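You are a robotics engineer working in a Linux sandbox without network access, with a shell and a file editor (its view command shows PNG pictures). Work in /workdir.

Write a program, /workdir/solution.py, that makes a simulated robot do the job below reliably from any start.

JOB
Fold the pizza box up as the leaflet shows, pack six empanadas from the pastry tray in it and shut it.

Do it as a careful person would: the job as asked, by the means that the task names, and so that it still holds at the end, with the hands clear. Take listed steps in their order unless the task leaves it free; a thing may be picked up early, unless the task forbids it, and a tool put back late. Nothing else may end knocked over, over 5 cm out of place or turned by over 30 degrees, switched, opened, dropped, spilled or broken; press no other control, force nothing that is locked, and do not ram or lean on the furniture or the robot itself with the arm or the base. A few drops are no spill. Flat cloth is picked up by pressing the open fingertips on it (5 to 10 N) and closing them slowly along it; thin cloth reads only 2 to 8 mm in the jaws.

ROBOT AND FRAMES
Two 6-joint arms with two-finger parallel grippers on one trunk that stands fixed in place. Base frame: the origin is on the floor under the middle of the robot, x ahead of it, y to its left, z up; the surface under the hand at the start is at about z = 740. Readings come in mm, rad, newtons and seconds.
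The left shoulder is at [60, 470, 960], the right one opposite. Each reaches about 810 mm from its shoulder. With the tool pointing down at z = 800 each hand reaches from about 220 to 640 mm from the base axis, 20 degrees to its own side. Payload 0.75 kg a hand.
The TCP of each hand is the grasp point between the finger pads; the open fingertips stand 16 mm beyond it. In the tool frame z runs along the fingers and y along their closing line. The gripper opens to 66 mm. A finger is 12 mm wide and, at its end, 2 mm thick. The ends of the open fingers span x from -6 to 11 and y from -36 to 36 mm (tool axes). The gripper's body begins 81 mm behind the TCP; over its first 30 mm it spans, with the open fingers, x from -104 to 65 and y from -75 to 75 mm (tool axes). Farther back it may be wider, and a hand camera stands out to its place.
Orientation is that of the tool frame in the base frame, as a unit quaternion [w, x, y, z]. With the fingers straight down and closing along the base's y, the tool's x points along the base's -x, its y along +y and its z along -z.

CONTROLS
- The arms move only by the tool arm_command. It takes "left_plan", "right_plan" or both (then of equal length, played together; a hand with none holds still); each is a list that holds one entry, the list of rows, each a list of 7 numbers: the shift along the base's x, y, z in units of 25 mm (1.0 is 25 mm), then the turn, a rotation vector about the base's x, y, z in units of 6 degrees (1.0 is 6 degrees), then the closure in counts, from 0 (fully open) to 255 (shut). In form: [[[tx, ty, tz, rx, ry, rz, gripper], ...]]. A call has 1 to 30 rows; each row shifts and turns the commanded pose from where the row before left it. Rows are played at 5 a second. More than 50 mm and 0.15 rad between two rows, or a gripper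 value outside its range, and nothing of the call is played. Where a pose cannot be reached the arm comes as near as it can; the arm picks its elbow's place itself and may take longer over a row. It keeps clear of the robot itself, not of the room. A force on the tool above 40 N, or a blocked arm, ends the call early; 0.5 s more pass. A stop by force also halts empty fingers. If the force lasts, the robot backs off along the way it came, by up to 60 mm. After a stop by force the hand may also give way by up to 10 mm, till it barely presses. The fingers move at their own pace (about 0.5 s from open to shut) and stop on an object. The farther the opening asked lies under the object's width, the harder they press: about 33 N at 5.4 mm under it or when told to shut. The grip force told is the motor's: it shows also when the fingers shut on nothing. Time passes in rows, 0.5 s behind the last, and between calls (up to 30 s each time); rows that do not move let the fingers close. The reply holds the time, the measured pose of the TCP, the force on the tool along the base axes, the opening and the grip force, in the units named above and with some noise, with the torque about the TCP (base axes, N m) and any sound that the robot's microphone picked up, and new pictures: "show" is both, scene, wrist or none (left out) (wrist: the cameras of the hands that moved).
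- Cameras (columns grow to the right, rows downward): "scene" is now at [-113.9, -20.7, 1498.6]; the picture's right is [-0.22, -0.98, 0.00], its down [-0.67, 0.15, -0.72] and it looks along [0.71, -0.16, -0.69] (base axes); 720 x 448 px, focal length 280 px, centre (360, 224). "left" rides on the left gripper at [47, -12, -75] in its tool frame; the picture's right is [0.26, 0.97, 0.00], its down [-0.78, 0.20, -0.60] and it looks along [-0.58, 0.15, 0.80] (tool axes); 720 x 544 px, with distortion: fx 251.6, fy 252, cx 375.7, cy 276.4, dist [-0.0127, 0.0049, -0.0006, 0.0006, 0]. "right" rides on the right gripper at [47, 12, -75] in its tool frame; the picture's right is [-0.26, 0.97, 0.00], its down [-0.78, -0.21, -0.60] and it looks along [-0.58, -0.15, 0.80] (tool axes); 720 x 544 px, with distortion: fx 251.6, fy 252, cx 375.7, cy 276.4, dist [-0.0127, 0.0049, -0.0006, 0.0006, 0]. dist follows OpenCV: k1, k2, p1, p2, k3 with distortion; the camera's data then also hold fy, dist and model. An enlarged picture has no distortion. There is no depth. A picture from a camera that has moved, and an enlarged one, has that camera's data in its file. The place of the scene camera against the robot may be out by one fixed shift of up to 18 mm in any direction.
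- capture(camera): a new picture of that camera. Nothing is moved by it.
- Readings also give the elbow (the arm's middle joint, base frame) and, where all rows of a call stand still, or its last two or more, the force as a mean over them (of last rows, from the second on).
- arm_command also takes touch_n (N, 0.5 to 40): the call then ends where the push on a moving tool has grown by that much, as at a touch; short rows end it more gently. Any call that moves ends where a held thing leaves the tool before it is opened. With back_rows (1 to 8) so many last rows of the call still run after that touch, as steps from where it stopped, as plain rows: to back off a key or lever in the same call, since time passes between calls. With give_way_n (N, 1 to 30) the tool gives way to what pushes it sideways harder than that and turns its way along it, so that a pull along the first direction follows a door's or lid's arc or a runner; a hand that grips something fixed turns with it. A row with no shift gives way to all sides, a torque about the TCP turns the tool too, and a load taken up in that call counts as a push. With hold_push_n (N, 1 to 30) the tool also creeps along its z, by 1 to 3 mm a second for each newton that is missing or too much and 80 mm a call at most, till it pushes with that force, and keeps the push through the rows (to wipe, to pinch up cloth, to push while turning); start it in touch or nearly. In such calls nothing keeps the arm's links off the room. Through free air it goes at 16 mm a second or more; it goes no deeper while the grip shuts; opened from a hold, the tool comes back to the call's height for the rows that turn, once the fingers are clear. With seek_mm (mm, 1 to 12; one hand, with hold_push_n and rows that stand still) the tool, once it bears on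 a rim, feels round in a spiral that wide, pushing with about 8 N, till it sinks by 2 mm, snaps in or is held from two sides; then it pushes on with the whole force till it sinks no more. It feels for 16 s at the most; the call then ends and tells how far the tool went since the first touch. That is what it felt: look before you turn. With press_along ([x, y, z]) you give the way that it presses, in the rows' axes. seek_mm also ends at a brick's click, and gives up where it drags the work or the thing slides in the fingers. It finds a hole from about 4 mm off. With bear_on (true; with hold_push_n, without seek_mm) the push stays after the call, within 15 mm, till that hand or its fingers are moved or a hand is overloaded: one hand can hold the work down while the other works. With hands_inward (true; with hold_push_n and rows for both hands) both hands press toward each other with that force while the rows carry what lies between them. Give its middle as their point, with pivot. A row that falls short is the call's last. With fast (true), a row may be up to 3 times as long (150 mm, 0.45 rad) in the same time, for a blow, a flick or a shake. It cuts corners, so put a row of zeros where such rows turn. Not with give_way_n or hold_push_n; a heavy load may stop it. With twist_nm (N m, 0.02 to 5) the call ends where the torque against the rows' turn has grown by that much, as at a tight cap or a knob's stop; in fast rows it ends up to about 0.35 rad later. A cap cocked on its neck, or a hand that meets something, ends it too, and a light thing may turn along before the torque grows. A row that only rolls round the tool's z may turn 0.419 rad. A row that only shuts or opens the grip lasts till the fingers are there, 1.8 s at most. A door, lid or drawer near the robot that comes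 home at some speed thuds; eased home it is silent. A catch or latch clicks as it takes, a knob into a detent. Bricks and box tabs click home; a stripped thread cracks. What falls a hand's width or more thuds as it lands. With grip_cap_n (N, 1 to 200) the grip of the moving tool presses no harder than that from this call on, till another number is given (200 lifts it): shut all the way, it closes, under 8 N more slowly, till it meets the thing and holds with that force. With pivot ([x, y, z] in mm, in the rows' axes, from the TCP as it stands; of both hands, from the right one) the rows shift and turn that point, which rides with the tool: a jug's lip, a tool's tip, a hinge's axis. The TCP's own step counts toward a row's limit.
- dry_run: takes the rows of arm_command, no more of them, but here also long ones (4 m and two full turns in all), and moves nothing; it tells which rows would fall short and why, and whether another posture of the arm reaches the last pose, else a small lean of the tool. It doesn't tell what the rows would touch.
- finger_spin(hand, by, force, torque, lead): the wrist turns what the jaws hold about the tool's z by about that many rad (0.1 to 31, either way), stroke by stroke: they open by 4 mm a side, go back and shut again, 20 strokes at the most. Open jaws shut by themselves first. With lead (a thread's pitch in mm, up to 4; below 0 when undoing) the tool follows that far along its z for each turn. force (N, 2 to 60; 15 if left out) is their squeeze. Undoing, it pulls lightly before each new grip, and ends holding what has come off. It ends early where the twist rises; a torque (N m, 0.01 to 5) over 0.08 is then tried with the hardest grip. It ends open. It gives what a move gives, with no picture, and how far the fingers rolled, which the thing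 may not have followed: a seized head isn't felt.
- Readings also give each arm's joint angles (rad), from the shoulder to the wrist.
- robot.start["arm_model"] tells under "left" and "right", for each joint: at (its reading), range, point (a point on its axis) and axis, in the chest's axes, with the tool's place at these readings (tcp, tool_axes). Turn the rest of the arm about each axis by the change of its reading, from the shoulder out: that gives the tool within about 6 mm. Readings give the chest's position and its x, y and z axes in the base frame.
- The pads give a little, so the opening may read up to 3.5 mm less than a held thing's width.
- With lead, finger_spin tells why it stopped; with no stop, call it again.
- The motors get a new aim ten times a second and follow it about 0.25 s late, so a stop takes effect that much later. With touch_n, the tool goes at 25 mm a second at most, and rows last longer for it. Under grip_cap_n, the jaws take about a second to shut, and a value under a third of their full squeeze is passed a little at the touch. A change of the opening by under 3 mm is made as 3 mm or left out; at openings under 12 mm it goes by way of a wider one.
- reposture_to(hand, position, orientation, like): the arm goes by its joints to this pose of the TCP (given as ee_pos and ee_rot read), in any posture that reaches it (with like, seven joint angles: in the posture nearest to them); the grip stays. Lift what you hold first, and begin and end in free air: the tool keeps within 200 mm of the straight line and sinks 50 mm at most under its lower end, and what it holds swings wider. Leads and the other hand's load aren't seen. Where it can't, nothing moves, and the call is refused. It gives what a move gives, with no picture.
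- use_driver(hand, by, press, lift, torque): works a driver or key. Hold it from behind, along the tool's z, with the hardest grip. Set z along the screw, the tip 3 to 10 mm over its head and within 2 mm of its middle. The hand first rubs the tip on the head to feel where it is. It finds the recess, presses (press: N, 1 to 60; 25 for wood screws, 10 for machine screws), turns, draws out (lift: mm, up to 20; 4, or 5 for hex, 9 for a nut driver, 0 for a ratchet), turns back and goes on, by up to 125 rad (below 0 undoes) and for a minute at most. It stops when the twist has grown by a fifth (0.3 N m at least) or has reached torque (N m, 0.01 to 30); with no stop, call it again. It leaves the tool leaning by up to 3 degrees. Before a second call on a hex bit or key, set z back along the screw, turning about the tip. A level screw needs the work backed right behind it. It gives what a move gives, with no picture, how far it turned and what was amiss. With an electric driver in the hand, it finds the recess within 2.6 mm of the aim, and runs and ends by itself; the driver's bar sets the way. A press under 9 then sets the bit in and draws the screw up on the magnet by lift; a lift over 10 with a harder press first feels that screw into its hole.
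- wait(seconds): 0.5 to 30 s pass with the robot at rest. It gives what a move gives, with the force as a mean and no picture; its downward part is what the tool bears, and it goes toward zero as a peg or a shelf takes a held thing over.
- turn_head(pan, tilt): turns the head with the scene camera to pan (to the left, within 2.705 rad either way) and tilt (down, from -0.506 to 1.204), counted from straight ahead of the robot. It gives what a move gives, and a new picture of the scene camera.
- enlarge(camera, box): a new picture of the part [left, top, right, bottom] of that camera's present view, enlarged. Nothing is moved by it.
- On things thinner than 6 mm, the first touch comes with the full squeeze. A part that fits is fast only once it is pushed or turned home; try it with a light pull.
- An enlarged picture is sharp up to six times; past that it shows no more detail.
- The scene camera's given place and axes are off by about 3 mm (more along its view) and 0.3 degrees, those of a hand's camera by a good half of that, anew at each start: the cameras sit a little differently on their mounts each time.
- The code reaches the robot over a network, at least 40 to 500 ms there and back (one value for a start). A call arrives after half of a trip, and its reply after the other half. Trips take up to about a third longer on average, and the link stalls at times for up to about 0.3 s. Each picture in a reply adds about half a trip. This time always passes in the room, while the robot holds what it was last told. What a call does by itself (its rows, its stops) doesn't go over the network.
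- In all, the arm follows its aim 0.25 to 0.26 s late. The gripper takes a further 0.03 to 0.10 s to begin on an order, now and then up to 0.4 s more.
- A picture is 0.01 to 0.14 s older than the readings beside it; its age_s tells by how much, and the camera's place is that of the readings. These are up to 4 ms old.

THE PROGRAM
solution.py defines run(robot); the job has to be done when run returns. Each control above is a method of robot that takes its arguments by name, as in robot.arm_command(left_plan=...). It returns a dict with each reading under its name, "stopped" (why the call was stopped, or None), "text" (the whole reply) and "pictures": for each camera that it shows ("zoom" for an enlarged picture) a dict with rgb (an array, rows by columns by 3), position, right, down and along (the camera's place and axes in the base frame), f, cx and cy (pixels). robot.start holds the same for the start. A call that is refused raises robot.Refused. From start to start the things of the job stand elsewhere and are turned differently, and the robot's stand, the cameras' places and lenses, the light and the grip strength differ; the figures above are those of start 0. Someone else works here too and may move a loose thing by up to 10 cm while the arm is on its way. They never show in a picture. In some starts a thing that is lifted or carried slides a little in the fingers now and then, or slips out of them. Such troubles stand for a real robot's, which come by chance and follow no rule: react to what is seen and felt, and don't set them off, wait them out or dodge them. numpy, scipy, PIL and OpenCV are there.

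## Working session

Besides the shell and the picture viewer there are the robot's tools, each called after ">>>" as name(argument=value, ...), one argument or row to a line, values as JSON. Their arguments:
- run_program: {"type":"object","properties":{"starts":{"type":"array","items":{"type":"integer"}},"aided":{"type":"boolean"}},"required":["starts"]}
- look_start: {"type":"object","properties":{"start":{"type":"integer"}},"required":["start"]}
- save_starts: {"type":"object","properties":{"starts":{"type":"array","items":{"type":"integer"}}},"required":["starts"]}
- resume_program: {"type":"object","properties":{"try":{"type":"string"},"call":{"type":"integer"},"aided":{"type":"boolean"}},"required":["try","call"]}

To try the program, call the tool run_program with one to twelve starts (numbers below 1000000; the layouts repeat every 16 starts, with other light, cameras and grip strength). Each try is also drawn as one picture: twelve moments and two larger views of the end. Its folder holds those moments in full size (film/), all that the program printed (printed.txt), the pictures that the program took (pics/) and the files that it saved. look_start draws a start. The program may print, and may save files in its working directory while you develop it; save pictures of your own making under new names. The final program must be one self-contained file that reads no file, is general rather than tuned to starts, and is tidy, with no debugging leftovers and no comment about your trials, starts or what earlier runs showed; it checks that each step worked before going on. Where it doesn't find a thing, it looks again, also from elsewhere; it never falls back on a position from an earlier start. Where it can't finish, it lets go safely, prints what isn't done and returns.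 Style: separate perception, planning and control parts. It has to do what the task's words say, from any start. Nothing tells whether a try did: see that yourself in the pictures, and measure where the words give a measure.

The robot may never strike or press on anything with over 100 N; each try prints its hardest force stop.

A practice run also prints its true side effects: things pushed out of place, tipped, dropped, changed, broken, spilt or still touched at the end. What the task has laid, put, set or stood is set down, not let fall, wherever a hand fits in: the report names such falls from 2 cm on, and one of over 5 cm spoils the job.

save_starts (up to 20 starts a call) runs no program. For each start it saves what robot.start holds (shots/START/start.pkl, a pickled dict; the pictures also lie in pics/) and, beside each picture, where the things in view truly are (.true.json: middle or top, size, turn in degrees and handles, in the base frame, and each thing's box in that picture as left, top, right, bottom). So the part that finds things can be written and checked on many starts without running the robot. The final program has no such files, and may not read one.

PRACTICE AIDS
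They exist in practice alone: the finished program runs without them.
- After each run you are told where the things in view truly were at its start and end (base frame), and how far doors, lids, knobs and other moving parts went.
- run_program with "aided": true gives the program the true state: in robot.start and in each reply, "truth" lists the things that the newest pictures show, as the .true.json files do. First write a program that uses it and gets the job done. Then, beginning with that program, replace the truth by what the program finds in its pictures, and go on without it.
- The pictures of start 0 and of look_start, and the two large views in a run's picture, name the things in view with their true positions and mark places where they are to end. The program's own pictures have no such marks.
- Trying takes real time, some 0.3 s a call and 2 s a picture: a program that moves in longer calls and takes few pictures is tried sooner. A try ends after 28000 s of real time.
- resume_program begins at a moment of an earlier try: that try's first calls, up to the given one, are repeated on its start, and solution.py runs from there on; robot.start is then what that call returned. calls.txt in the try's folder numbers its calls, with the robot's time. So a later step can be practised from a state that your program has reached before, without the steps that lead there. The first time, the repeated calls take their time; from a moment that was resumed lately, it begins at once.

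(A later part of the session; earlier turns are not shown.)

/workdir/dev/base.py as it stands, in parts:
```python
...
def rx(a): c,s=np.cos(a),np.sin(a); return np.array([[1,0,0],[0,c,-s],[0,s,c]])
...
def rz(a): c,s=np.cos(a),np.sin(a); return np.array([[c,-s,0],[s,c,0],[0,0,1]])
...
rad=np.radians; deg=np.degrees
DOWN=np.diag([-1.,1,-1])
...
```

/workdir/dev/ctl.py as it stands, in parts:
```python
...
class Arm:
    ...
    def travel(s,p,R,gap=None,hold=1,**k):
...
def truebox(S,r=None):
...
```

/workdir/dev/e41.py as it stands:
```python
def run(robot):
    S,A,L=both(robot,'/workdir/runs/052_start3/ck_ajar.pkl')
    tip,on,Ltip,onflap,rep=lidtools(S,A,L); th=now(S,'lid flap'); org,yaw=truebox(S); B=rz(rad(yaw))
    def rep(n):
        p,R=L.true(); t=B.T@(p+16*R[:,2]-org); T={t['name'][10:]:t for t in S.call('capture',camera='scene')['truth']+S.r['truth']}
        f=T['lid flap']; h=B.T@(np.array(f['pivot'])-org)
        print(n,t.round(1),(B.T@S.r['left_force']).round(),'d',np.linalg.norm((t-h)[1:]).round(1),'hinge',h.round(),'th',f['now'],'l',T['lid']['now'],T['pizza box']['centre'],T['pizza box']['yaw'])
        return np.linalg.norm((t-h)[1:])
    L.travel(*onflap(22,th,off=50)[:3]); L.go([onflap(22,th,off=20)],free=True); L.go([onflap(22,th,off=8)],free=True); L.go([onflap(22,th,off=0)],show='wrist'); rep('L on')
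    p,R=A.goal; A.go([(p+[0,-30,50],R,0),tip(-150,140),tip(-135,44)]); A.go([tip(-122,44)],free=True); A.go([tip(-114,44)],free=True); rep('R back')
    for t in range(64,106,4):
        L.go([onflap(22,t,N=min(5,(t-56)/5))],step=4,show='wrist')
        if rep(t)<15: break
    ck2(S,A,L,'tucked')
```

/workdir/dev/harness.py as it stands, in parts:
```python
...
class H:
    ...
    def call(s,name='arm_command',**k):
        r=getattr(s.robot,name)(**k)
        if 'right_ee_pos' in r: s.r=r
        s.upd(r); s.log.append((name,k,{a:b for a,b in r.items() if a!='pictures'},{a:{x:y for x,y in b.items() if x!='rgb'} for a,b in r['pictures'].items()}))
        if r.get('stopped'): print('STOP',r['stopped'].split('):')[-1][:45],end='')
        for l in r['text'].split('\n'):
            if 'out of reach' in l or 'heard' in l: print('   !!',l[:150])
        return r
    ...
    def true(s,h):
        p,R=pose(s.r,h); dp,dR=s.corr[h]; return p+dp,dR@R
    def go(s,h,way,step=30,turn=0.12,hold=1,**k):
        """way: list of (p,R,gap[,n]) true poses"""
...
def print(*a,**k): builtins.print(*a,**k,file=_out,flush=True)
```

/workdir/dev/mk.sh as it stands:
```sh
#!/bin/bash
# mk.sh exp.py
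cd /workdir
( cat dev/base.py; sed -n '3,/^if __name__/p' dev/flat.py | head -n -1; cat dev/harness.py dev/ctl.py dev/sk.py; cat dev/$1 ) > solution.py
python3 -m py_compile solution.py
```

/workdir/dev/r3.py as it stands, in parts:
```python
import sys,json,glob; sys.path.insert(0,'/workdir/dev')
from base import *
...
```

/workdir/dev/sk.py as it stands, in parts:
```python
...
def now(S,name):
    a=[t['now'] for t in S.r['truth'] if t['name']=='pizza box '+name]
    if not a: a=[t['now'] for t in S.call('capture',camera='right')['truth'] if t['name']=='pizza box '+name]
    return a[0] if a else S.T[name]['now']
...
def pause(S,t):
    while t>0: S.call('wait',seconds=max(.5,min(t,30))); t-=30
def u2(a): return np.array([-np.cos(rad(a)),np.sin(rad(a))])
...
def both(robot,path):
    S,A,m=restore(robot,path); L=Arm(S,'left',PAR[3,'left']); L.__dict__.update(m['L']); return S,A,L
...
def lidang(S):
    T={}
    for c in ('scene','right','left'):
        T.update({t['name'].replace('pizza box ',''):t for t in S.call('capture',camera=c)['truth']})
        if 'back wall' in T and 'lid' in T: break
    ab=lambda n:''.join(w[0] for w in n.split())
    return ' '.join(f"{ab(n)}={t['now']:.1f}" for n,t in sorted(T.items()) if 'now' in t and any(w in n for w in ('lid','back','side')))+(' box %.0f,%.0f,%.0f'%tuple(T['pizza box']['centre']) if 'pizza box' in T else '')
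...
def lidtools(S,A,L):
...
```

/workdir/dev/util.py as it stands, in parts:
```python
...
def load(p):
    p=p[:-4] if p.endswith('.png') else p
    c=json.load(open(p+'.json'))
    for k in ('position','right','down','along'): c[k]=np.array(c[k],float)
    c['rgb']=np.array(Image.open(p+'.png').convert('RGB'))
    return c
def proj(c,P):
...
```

>>> resume_program(
  try="runs/052_start3",
  call=656,
  aided=true,
)

```text
start 3: the program crashed; ended at 1205 s after 7 calls; force stops 0; side effects: emp box lid is still touched; picture: runs/053_start3/film.png
truly, at the start (base frame, mm): pizza box middle [447.0, -328.0, 741.0], turned -178.0 degrees; empanada middle [448.0, 58.0, 758.0], turned -75.0 degrees; pizza box inside top [447.0, -330.0, 743.0], turned -178.0 degrees; empanada middle [367.0, 41.0, 758.0], turned -81.0 degrees; empanada middle [529.0, 75.0, 758.0], turned -82.0 degrees; empanada middle [506.0, 189.0, 758.0], turned -76.0 degrees; empanada middle [343.0, 155.0, 758.0], turned -74.0 degrees; empanada middle [424.0, 172.0, 758.0], turned -80.0 degrees; pastry tray middle [437.0, 115.0, 746.0], turned -78.0 degrees; pizza box right front ear middle [291.0, -197.0, 741.0], turned to 0.0 degrees (shut 90.0, open 0.0); pizza box wall top middle [440.0, -164.0, 741.0], turned to -0.0 degrees (shut 90.0, open 0.0); pizza box inner wall middle [439.0, -137.0, 741.0], turned to 0.0 degrees (shut 90.0, open 0.0); pizza box front wall middle [442.0, -192.0, 741.0], turned to -0.0 degrees (shut 90.0, open 0.0); pizza box right side middle [296.0, -334.0, 741.0], turned to 0.0 degrees (shut 90.0, open 0.0); pizza box left front ear middle [592.0, -185.0, 741.0], turned to 0.0 degrees (shut 90.0, open 0.0); pizza box right back ear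 middle [302.0, -470.0, 741.0], turned to 0.0 degrees (shut 90.0, open 0.0)
truly, at the end (base frame, mm): pizza box middle [426.0, -206.0, 741.0], turned -179.0 degrees; empanada middle [362.0, -209.0, 757.0], turned -176.0 degrees; empanada middle [528.0, 186.0, 758.0], turned -75.0 degrees; empanada middle [364.0, 146.0, 758.0], turned -72.0 degrees; empanada middle [429.0, 161.0, 758.0], turned -72.0 degrees; pizza box lid flap middle [425.0, -103.0, 856.0], turned to 59.3 degrees (shut 90.0, open 0.0); pizza box wall top middle [425.0, -98.0, 790.0], turned to 92.2 degrees (shut 90.0, open 0.0); pizza box lid middle [426.0, -218.0, 830.0], turned to 68.0 degrees (shut 90.0, open 0.0); pizza box front wall middle [424.0, -94.0, 766.0], turned to 89.4 degrees (shut 90.0, open 0.0); pizza box inner wall middle [425.0, -101.0, 766.0], turned to 87.0 degrees (shut 90.0, open 0.0); pizza box right lid wing middle [306.0, -209.0, 813.0], turned to 95.0 degrees (shut 90.0, open 0.0); pizza box left lid wing middle [546.0, -206.0, 813.0], turned to 94.9 degrees (shut 90.0, open 0.0); pizza box right side middle [299.0, -208.0, 766.0], turned to 89.4 degrees (shut 90.0, open 0.0); pastry tray middle [455.0, 110.0, 746.0], turned -79.0 degrees; pizza box leaflet middle [811.0, -308.0, 873.0], turned -102.0 degrees
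truly, parts that move: pizza box right front ear turns from 90 (shut) to 0 (open) degrees: 0 at the start, 0 to 0 on the way, 0 at the end; pizza box wall top turns from 90 (shut) to 0 (open) degrees: -0 at the start, -0 to 93.2 on the way, 92.2 at the end; pizza box inner wall turns from 90 (shut) to 0 (open) degrees: 0 at the start, 0 to 87 on the way, 87 at the end; pizza box front wall turns from 90 (shut) to 0 (open) degrees: -0 at the start, -0 to 89.4 on the way, 89.4 at the end; pizza box right side turns from 90 (shut) to 0 (open) degrees: 0 at the start, 0 to 89.5 on the way, 89.4 at the end; pizza box left front ear turns from 90 (shut) to 0 (open) degrees: 0 at the start, 0 to 0 on the way, 0 at the end; pizza box right back ear turns from 90 (shut) to 0 (open) degrees: 0 at the start, 0 to 89.4 on the way, 89.4 at the end; pizza box back wall turns from 90 (shut) to 0 (open) degrees: 20.6 at the start, 20.6 to 87.7 on the way, 87.7 at the end
Traceback (most recent call last):
  File "solution.py", line 590, in run
    L.travel(*onflap(22,th,off=50)[:3]); L.go([onflap(22,th,off=20)],free=True); L.go([onflap(22,th,off=8)],free=True); L.go([onflap(22,th,off=0)],show='wrist'); rep('L on')
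                                                                                                                                                                  ~~~^^^^^^^^
  File "solution.py", line 588, in rep
    print(n,t.round(1),(B.T@S.r['left_force']).round(),'d',np.linalg.norm((t-h)[1:]).round(1),'hinge',h.round(),'th',f['now'],'l',T['lid']['now'],T['pizza box']['centre'],T['pizza box']['yaw'])
                                                                                                                                                  ~^^^^^^^^^^^^^
KeyError: 'pizza box'
```

```bash
cd /workdir; python3 - <<'E'
s=open('dev/e41.py').read()
s=s.replace("T={t['name'][10:]:t for t in S.call('capture',camera='scene')['truth']+S.r['truth']}","S.call('capture',camera='scene'); T=S.T")
open('dev/e41.py','w').write(s)
E
bash dev/mk.sh e41.py
```

```text
(no output)
```

>>> resume_program(
  try="runs/052_start3",
  call=656,
  aided=true,
)

```text
start 3: the program ran to its end; ended at 1223 s after 33 calls; force stops 0; side effects: emp box back is still touched; picture: runs/054_start3/film.png
truly, at the start (base frame, mm): pizza box middle [447.0, -328.0, 741.0], turned -178.0 degrees; empanada middle [448.0, 58.0, 758.0], turned -75.0 degrees; pizza box inside top [447.0, -330.0, 743.0], turned -178.0 degrees; empanada middle [367.0, 41.0, 758.0], turned -81.0 degrees; empanada middle [529.0, 75.0, 758.0], turned -82.0 degrees; empanada middle [506.0, 189.0, 758.0], turned -76.0 degrees; empanada middle [343.0, 155.0, 758.0], turned -74.0 degrees; empanada middle [424.0, 172.0, 758.0], turned -80.0 degrees; pastry tray middle [437.0, 115.0, 746.0], turned -78.0 degrees; pizza box right front ear middle [291.0, -197.0, 741.0], turned to 0.0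 degrees (shut 90.0, open 0.0); pizza box wall top middle [440.0, -164.0, 741.0], turned to -0.0 degrees (shut 90.0, open 0.0); pizza box inner wall middle [439.0, -137.0, 741.0], turned to 0.0 degrees (shut 90.0, open 0.0); pizza box front wall middle [442.0, -192.0, 741.0], turned to -0.0 degrees (shut 90.0, open 0.0); pizza box right side middle [296.0, -334.0, 741.0], turned to 0.0 degrees (shut 90.0, open 0.0); pizza box left front ear middle [592.0, -185.0, 741.0], turned to 0.0 degrees (shut 90.0, open 0.0); pizza box right back ear middle [302.0, -470.0, 741.0], turned to 0.0 degrees (shut 90.0, open 0.0)
truly, at the end (base frame, mm): pizza box middle [426.0, -191.0, 741.0], turned -178.0 degrees; empanada middle [480.0, -254.0, 757.0], turned -178.0 degrees; pizza box inside top [426.0, -193.0, 743.0], turned -178.0 degrees; empanada middle [373.0, -259.0, 757.0], turned -178.0 degrees; empanada middle [362.0, -195.0, 757.0], turned -175.0 degrees; empanada middle [528.0, 186.0, 758.0], turned -75.0 degrees; empanada middle [364.0, 146.0, 758.0], turned -72.0 degrees; empanada middle [429.0, 161.0, 758.0], turned -72.0 degrees; pizza box back wall middle [429.0, -311.0, 765.0], turned to 71.2 degrees (shut 90.0, open 0.0); pizza box wall top middle [422.0, -83.0, 790.0], turned to 92.2 degrees (shut 90.0, open 0.0); pizza box inner wall middle [422.0, -87.0, 766.0], turned to 87.0 degrees (shut 90.0, open 0.0); pizza box front wall middle [422.0, -80.0, 766.0], turned to 89.4 degrees (shut 90.0, open 0.0); pizza box lid middle [428.0, -275.0, 885.0], turned to 43.0 degrees (shut 90.0, open 0.0); pizza box left back ear middle [528.0, -297.0, 766.0], turned to 88.3 degrees (shut 90.0, open 0.0); pizza box right back ear middle [330.0, -303.0, 766.0], turned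 to 88.3 degrees (shut 90.0, open 0.0); pizza box right side middle [299.0, -195.0, 766.0], turned to 89.4 degrees (shut 90.0, open 0.0)
truly, parts that move: pizza box right front ear turns from 90 (shut) to 0 (open) degrees: 0 at the start, 0 to 0 on the way, 0 at the end; pizza box wall top turns from 90 (shut) to 0 (open) degrees: -0 at the start, -0 to 92.2 on the way, 92.2 at the end; pizza box inner wall turns from 90 (shut) to 0 (open) degrees: 0 at the start, 0 to 87 on the way, 87 at the end; pizza box front wall turns from 90 (shut) to 0 (open) degrees: -0 at the start, -0 to 89.4 on the way, 89.4 at the end; pizza box right side turns from 90 (shut) to 0 (open) degrees: 0 at the start, 0 to 89.4 on the way, 89.4 at the end; pizza box left front ear turns from 90 (shut) to 0 (open) degrees: 0 at the start, 0 to 0 on the way, 0 at the end; pizza box right back ear turns from 90 (shut) to 0 (open) degrees: 0 at the start, 0 to 88.3 on the way, 88.3 at the end; pizza box lid flap turns from 90 (shut) to 0 (open) degrees: 59.3 at the start, 59.3 to 90 on the way, 90 at the end
```

```bash
cd /workdir; d=$(ls -d runs/* | tail -1); cut -c1-200 $d/out.txt; tail -3 $d/calls.txt
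```

```text
L on [-18.4 108.2 115.1] [-5.  6.  1.] d 24.9 hinge [  0.  87. 128.] th 59.3 l 68.1 [426.0, -206.0, 741.0] -179.0
R back [-18.4 107.9 115.4] [-5.  5.  2.] d 25.0 hinge [  0.  87. 129.] th 59.8 l 68.0 [426.0, -206.0, 741.0] -179.0
64 [-19.  107.3 114.3] [-2.  5.  2.] d 25.2 hinge [  0.  87. 129.] th 62.1 l 68.0 [426.0, -206.0, 741.0] -179.0
68 [-19.2 106.1 112.8] [-4.  6.  2.] d 25.1 hinge [  0.  87. 129.] th 66.6 l 68.0 [426.0, -206.0, 741.0] -179.0
72 [-18.9 104.4 111.7] [-2.  7.  3.] d 24.6 hinge [  0.  87. 129.] th 71.2 l 67.9 [426.0, -206.0, 741.0] -179.0
76 [-18.8 104.  109.6] [-2.  8.  2.] d 25.1 hinge [  0.  87. 128.] th 74.6 l 68.2 [426.0, -206.0, 741.0] -179.0
80 [-19.3 101.7 107.9] [-4.  9.  2.] d 24.9 hinge [ -1.  87. 128.] th 80.1 l 68.3 [426.0, -206.0, 741.0] -179.0
84 [-19.4 100.1 107.6] [-3.  8.  2.] d 24.3 hinge [ -1.  87. 128.] th 83.8 l 68.3 [426.0, -206.0, 741.0] -179.0
88 [-21.4  97.3 105.8] [-4. 10.  2.] d 25.8 hinge [ -1.  86. 129.] th 90.0 l 69.0 [426.0, -206.0, 741.0] -179.0
92 [-24.5  93.9 103.9] [-4.  5.  1.] d 26.4 hinge [ -1.  86. 129.] th 90.0 l 43.0 [426.0, -191.0, 741.0] -178.0
96 [-25.6  92.1 103.2] [-6.  5.  1.] d 26.5 hinge [ -1.  86. 129.] th 90.0 l 43.0 [426.0, -191.0, 741.0] -178.0
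100 [-25.4  89.9 103.2] [-5.  6.  1.] d 26.1 hinge [ -1.  86. 129.] th 90.0 l 43.0 [426.0, -191.0, 741.0] -178.0
104 [-25.2  87.9 102. ] [-5.  6.  1.] d 27.1 hinge [ -1.  86. 129.] th 90.0 l 43.0 [426.0, -191.0, 741.0] -178.0
CKPT tucked t 1223.0 calls 33
687 1222.0 s capture
688 1223.0 s arm_command
689 1223.1 s capture
```

```bash
cd /workdir; cat > dev/e42.py <<'E'
def run(robot):
    S,A,L=both(robot,'/workdir/runs/052_start3/ck_ajar.pkl')
    tip,on,Ltip,onflap,rep=lidtools(S,A,L); th=now(S,'lid flap'); org,yaw=truebox(S); B=rz(rad(yaw))
    def rep(n):
        S.call('capture',camera='scene'); T=S.T; o=[n]
        for a in (A,L): p,R=a.true(); o+=[(B.T@(p+16*R[:,2]-org)).round(),(B.T@S.r[a.h+'_force'])[1:].round()]
        f=T['lid flap']; h=B.T@(np.array(f['pivot'])-org); e=B.T@(np.array(f['centre'])-org)*2-h
        print(*o,'hinge',h[1:].round(),'edge',e[1:].round(),'th',f['now'],'l',T['lid']['now'],T['pizza box']['centre'][:2],T['llw' if 0 else 'left lid wing']['now'])
    A.go([on(90,68,s) for s in (160,130,110)],step=10,free=True); rep('R at 110')
    def Lt(Y,z,N=0):
        R=B@rx(rad(-30))@DOWN; return org+B@[-30,Y+2,z]-16*R[:,2],R,0,np.r_[B@[0,-N,0],0,0,0]
    def edge(al,th,up,off=0,N=0):
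        P=np.array([-111.6,50.8])+213.1*u2(180-al)+41.2*u2(180-al+th); return Lt(P[0]+1.5+off-up*np.tan(rad(10)),P[1]-up,N)
    L.travel(*edge(22,th,-20,45)[:3]); L.go([edge(22,th,28,25)],free=True); L.go([edge(22,th,28,8)],free=True); L.go([edge(22,th,28,2)],show='wrist'); rep('L on')
    for t in (70,80,90,100,106):
        L.go([edge(22,t,28,0,min(5,(t-50)/6))],step=4,show='wrist'); rep(t)
    for l,N in ((72,3),(76,5),(80,6),(83,6)):
        A.go([on(90,l,110,N)],step=4); S.call('capture',camera='left'); rep(l)
    p,R=L.goal; L.go([(p+B@[0,12,4],R,0),(p+B@[0,70,70],R,0)]); rep('L off')
    A.go([on(90,90,110,6),on(90,90,110,14)],step=5,hold=3); rep('press')
    A.go([on(90,90,110),on(90,40,110)],show='both'); rep('off'); pause(S,30); rep('30 s'); pause(S,90); rep('120 s'); print(lidang(S))
E
bash dev/mk.sh e42.py
```

```text
(no output)
```

>>> resume_program(
  try="runs/052_start3",
  call=656,
  aided=true,
)

```text
start 3: the program ran to its end; ended at 1348 s after 44 calls; force stops 0; side effects: none; picture: runs/055_start3/film.png
truly, at the start (base frame, mm): pizza box middle [447.0, -328.0, 741.0], turned -178.0 degrees; empanada middle [448.0, 58.0, 758.0], turned -75.0 degrees; pizza box inside top [447.0, -330.0, 743.0], turned -178.0 degrees; empanada middle [367.0, 41.0, 758.0], turned -81.0 degrees; empanada middle [529.0, 75.0, 758.0], turned -82.0 degrees; empanada middle [506.0, 189.0, 758.0], turned -76.0 degrees; empanada middle [343.0, 155.0, 758.0], turned -74.0 degrees; empanada middle [424.0, 172.0, 758.0], turned -80.0 degrees; pastry tray middle [437.0, 115.0, 746.0], turned -78.0 degrees; pizza box right front ear middle [291.0, -197.0, 741.0], turned to 0.0 degrees (shut 90.0, open 0.0); pizza box wall top middle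 [440.0, -164.0, 741.0], turned to -0.0 degrees (shut 90.0, open 0.0); pizza box inner wall middle [439.0, -137.0, 741.0], turned to 0.0 degrees (shut 90.0, open 0.0); pizza box front wall middle [442.0, -192.0, 741.0], turned to -0.0 degrees (shut 90.0, open 0.0); pizza box right side middle [296.0, -334.0, 741.0], turned to 0.0 degrees (shut 90.0, open 0.0); pizza box left front ear middle [592.0, -185.0, 741.0], turned to 0.0 degrees (shut 90.0, open 0.0); pizza box right back ear middle [302.0, -470.0, 741.0], turned to 0.0 degrees (shut 90.0, open 0.0)
truly, at the end (base frame, mm): pizza box middle [427.0, -207.0, 741.0], turned -178.0 degrees; pizza box inside top [427.0, -209.0, 743.0], turned -178.0 degrees; empanada middle [528.0, 186.0, 758.0], turned -75.0 degrees; empanada middle [364.0, 146.0, 758.0], turned -72.0 degrees; empanada middle [429.0, 161.0, 758.0], turned -72.0 degrees; pizza box lid middle [427.0, -214.0, 787.0], turned to 93.9 degrees (shut 90.0, open 0.0); pizza box wall top middle [423.0, -99.0, 790.0], turned to 91.9 degrees (shut 90.0, open 0.0); pizza box back wall middle [430.0, -320.0, 766.0], turned to 87.8 degrees (shut 90.0, open 0.0); pizza box front wall middle [423.0, -96.0, 766.0], turned to 89.4 degrees (shut 90.0, open 0.0); pizza box inner wall middle [424.0, -103.0, 766.0], turned to 87.3 degrees (shut 90.0, open 0.0); pizza box lid flap middle [424.0, -107.0, 764.0], turned to 85.9 degrees (shut 90.0, open 0.0); pizza box right lid wing middle [307.0, -215.0, 768.0], turned to 94.7 degrees (shut 90.0, open 0.0); pizza box left lid wing middle [547.0, -208.0, 768.0], turned to 94.4 degrees (shut 90.0, open 0.0); pizza box right side middle [300.0, -211.0, 766.0], turned to 89.5 degrees (shut 90.0, open 0.0); pizza box left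 side middle [553.0, -204.0, 766.0], turned to 89.5 degrees (shut 90.0, open 0.0); pastry tray middle [455.0, 110.0, 746.0], turned -79.0 degrees
truly, parts that move: pizza box right front ear turns from 90 (shut) to 0 (open) degrees: 0 at the start, 0 to 0 on the way, 0 at the end; pizza box wall top turns from 90 (shut) to 0 (open) degrees: -0 at the start, -0 to 92.2 on the way, 91.9 at the end; pizza box inner wall turns from 90 (shut) to 0 (open) degrees: 0 at the start, 0 to 87.3 on the way, 87.3 at the end; pizza box front wall turns from 90 (shut) to 0 (open) degrees: -0 at the start, -0 to 89.4 on the way, 89.4 at the end; pizza box right side turns from 90 (shut) to 0 (open) degrees: 0 at the start, 0 to 89.5 on the way, 89.5 at the end; pizza box left front ear turns from 90 (shut) to 0 (open) degrees: 0 at the start, 0 to 0 on the way, 0 at the end; pizza box right back ear turns from 90 (shut) to 0 (open) degrees: 0 at the start, 0 to 0 on the way, 0 at the end; pizza box lid flap turns from 90 (shut) to 0 (open) degrees: 59.3 at the start, 59.2 to 108.2 on the way, 85.9 at the end
```

```bash
cd /workdir; d=$(ls -d runs/* | tail -1); cut -c1-200 $d/out.txt; tail -3 $d/calls.txt
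```

```text
R at 110 [-0. -9. 97.] [2. 0.] [-92. 310. 203.] [ 5. -2.] hinge [ 85. 130.] edge [117. 106.] th 59.2 l 69.0 [426.0, -206.0] 94.9
L on [-0. -9. 97.] [ 2. -0.] [-30. 119.  79.] [7. 0.] hinge [ 85. 130.] edge [117. 106.] th 59.2 l 68.9 [426.0, -206.0] 94.9
70 [ 0. -9. 97.] [0. 0.] [-30. 111.  74.] [11.  0.] hinge [ 85. 130.] edge [113. 102.] th 67.9 l 69.0 [426.0, -206.0] 94.9
80 [  0. -10.  97.] [-0.  2.] [-29. 105.  70.] [11. -0.] hinge [ 84. 131.] edge [106.  97.] th 78.3 l 69.1 [426.0, -206.0] 94.9
90 [  0. -10.  97.] [-0.  2.] [-29.  99.  66.] [11. -1.] hinge [ 84. 131.] edge [100.  95.] th 88.5 l 69.1 [426.0, -206.0] 94.9
100 [  1. -10.  97.] [-1.  2.] [-29.  92.  64.] [12. -0.] hinge [ 84. 132.] edge [94. 92.] th 97.4 l 69.1 [427.0, -206.0] 94.9
106 [  1. -10.  97.] [-1.  3.] [-30.  88.  63.] [12.  0.] hinge [ 84. 132.] edge [90. 92.] th 103.5 l 69.1 [427.0, -207.0] 94.9
72 [ 0. -9. 87.] [-4.  9.] [-31.  89.  57.] [10. -3.] hinge [ 89. 111.] edge [89. 71.] th 105.7 l 77.1 [426.0, -207.0] 94.9
76 [-0. -8. 80.] [-1. 13.] [-31.  90.  56.] [10. -0.] hinge [92. 98.] edge [88. 56.] th 108.2 l 80.9 [426.0, -207.0] 94.9
80 [-0. -8. 74.] [-5. 16.] [-31.  91.  52.] [12. -4.] hinge [94. 86.] edge [88. 46.] th 105.7 l 83.8 [427.0, -208.0] 94.6
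83 [ 1. -7. 69.] [-8. 18.] [-30.  93.  50.] [13.  1.] hinge [95. 75.] edge [91. 35.] th 102.9 l 86.4 [427.0, -209.0] 94.4
L off [-2. -6. 60.] [-1.  3.] [-29. 160. 138.] [-6. -2.] hinge [97. 55.] edge [99. 15.] th 88.0 l 91.4 [426.0, -208.0] 94.4
press [-2. -3. 54.] [-5. 26.] [-29. 160. 138.] [-6. -1.] hinge [100.  44.] edge [100.   4.] th 89.0 l 91.3 [426.0, -208.0] 94.4
off [ -0. -47. 134.] [-0. -4.] [-29. 160. 138.] [-6. -1.] hinge [98. 44.] edge [100.   4.] th 85.9 l 93.9 [427.0, -207.0] 94.4
30 s [ -0. -47. 134.] [ 0. -3.] [-29. 160. 138.] [-6. -2.] hinge [98. 44.] edge [100.   4.] th 85.9 l 93.9 [427.0, -207.0] 94.4
120 s [ -0. -47. 134.] [ 1. -4.] [-29. 160. 138.] [-7. -0.] hinge [98. 44.] edge [100.   4.] th 85.9 l 93.9 [427.0, -207.0] 94.4
bw=87.8 llw=94.4 ls=89.5 l=93.9 lf=85.9 rlw=94.7 rs=89.5 box 427,-207,741
698 1348.0 s wait
699 1348.1 s capture
700 1348.2 s capture
```

View /workdir/runs/055_start3/film/11_1348s.png

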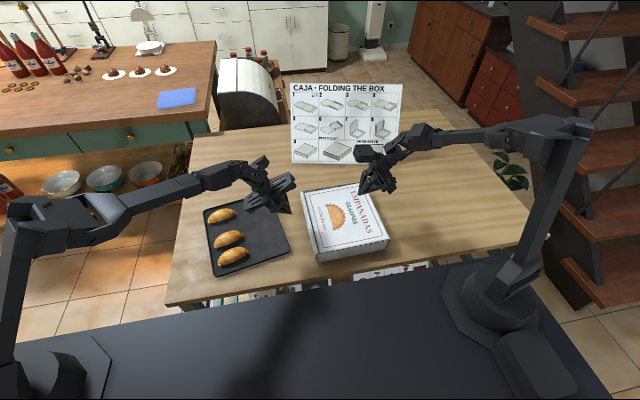

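```bash
cd /workdir; cat dev/util.py | head -30; cat > dev/top.py <<'E'
import sys; sys.path.insert(0,'/workdir/dev')
from util import *
import cv2,numpy as np
out=[]
for s in range(16):
    c=load(f'shots/{s}/pics/000_scene.png')
    xs=np.arange(900,50,-4.); ys=np.arange(480,-960,-4.); X,Y=np.meshgrid(xs,ys,indexing='ij')
    u=proj(c,np.stack([X,Y,740+0*X],-1).reshape(-1,3)).reshape(*X.shape,2).astype(np.float32)
    im=cv2.remap(np.ascontiguousarray(c['rgb'][...,::-1]),u[...,0],u[...,1],cv2.INTER_LINEAR)
    for x in (300,600): cv2.line(im,(0,(900-x)//4),(360,(900-x)//4),(0,255,0),1)
    cv2.putText(im,str(s),(5,20),0,.7,(0,255,255),2); out.append(im)
cv2.imwrite('v/s.png',np.vstack([np.hstack(out[i:i+4]) for i in range(0,16,4)]))
E
python3 dev/top.py
```

```text
import json, numpy as np, cv2
from PIL import Image
def load(p):
    p=p[:-4] if p.endswith('.png') else p
    c=json.load(open(p+'.json'))
    for k in ('position','right','down','along'): c[k]=np.array(c[k],float)
    c['rgb']=np.array(Image.open(p+'.png').convert('RGB'))
    return c
def proj(c,P):
    P=np.asarray(P,float)
    d=P-c['position']
    x=d@c['right']/(d@c['along']); y=d@c['down']/(d@c['along'])
    if 'dist' in c:
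        k1,k2,p1,p2,k3=c['dist']; r2=x*x+y*y
        s=1+k1*r2+k2*r2**2+k3*r2**3
        x,y=x*s+2*p1*x*y+p2*(r2+2*x*x), y*s+p1*(r2+2*y*y)+2*p2*x*y
    return np.stack([c['f']*x+c['cx'],c.get('fy',c['f'])*y+c['cy']],-1)
def rect(c,org,yaw,xr,yr,z=743,s=2.0):
    """top view; columns: box -Y, rows: box -X"""
    Y=np.arange(yr[1],yr[0],-1/s); X=np.arange(xr[1],xr[0],-1/s)
    YY,XX=np.meshgrid(Y,X)
    a=np.radians(yaw)
    P=np.stack([org[0]+XX*np.cos(a)-YY*np.sin(a),org[1]+XX*np.sin(a)+YY*np.cos(a),np.full_like(XX,z)],-1)
    uv=proj(c,P).astype(np.float32)
    return cv2.remap(c['rgb'],uv[...,0],uv[...,1],cv2.INTER_CUBIC)
```

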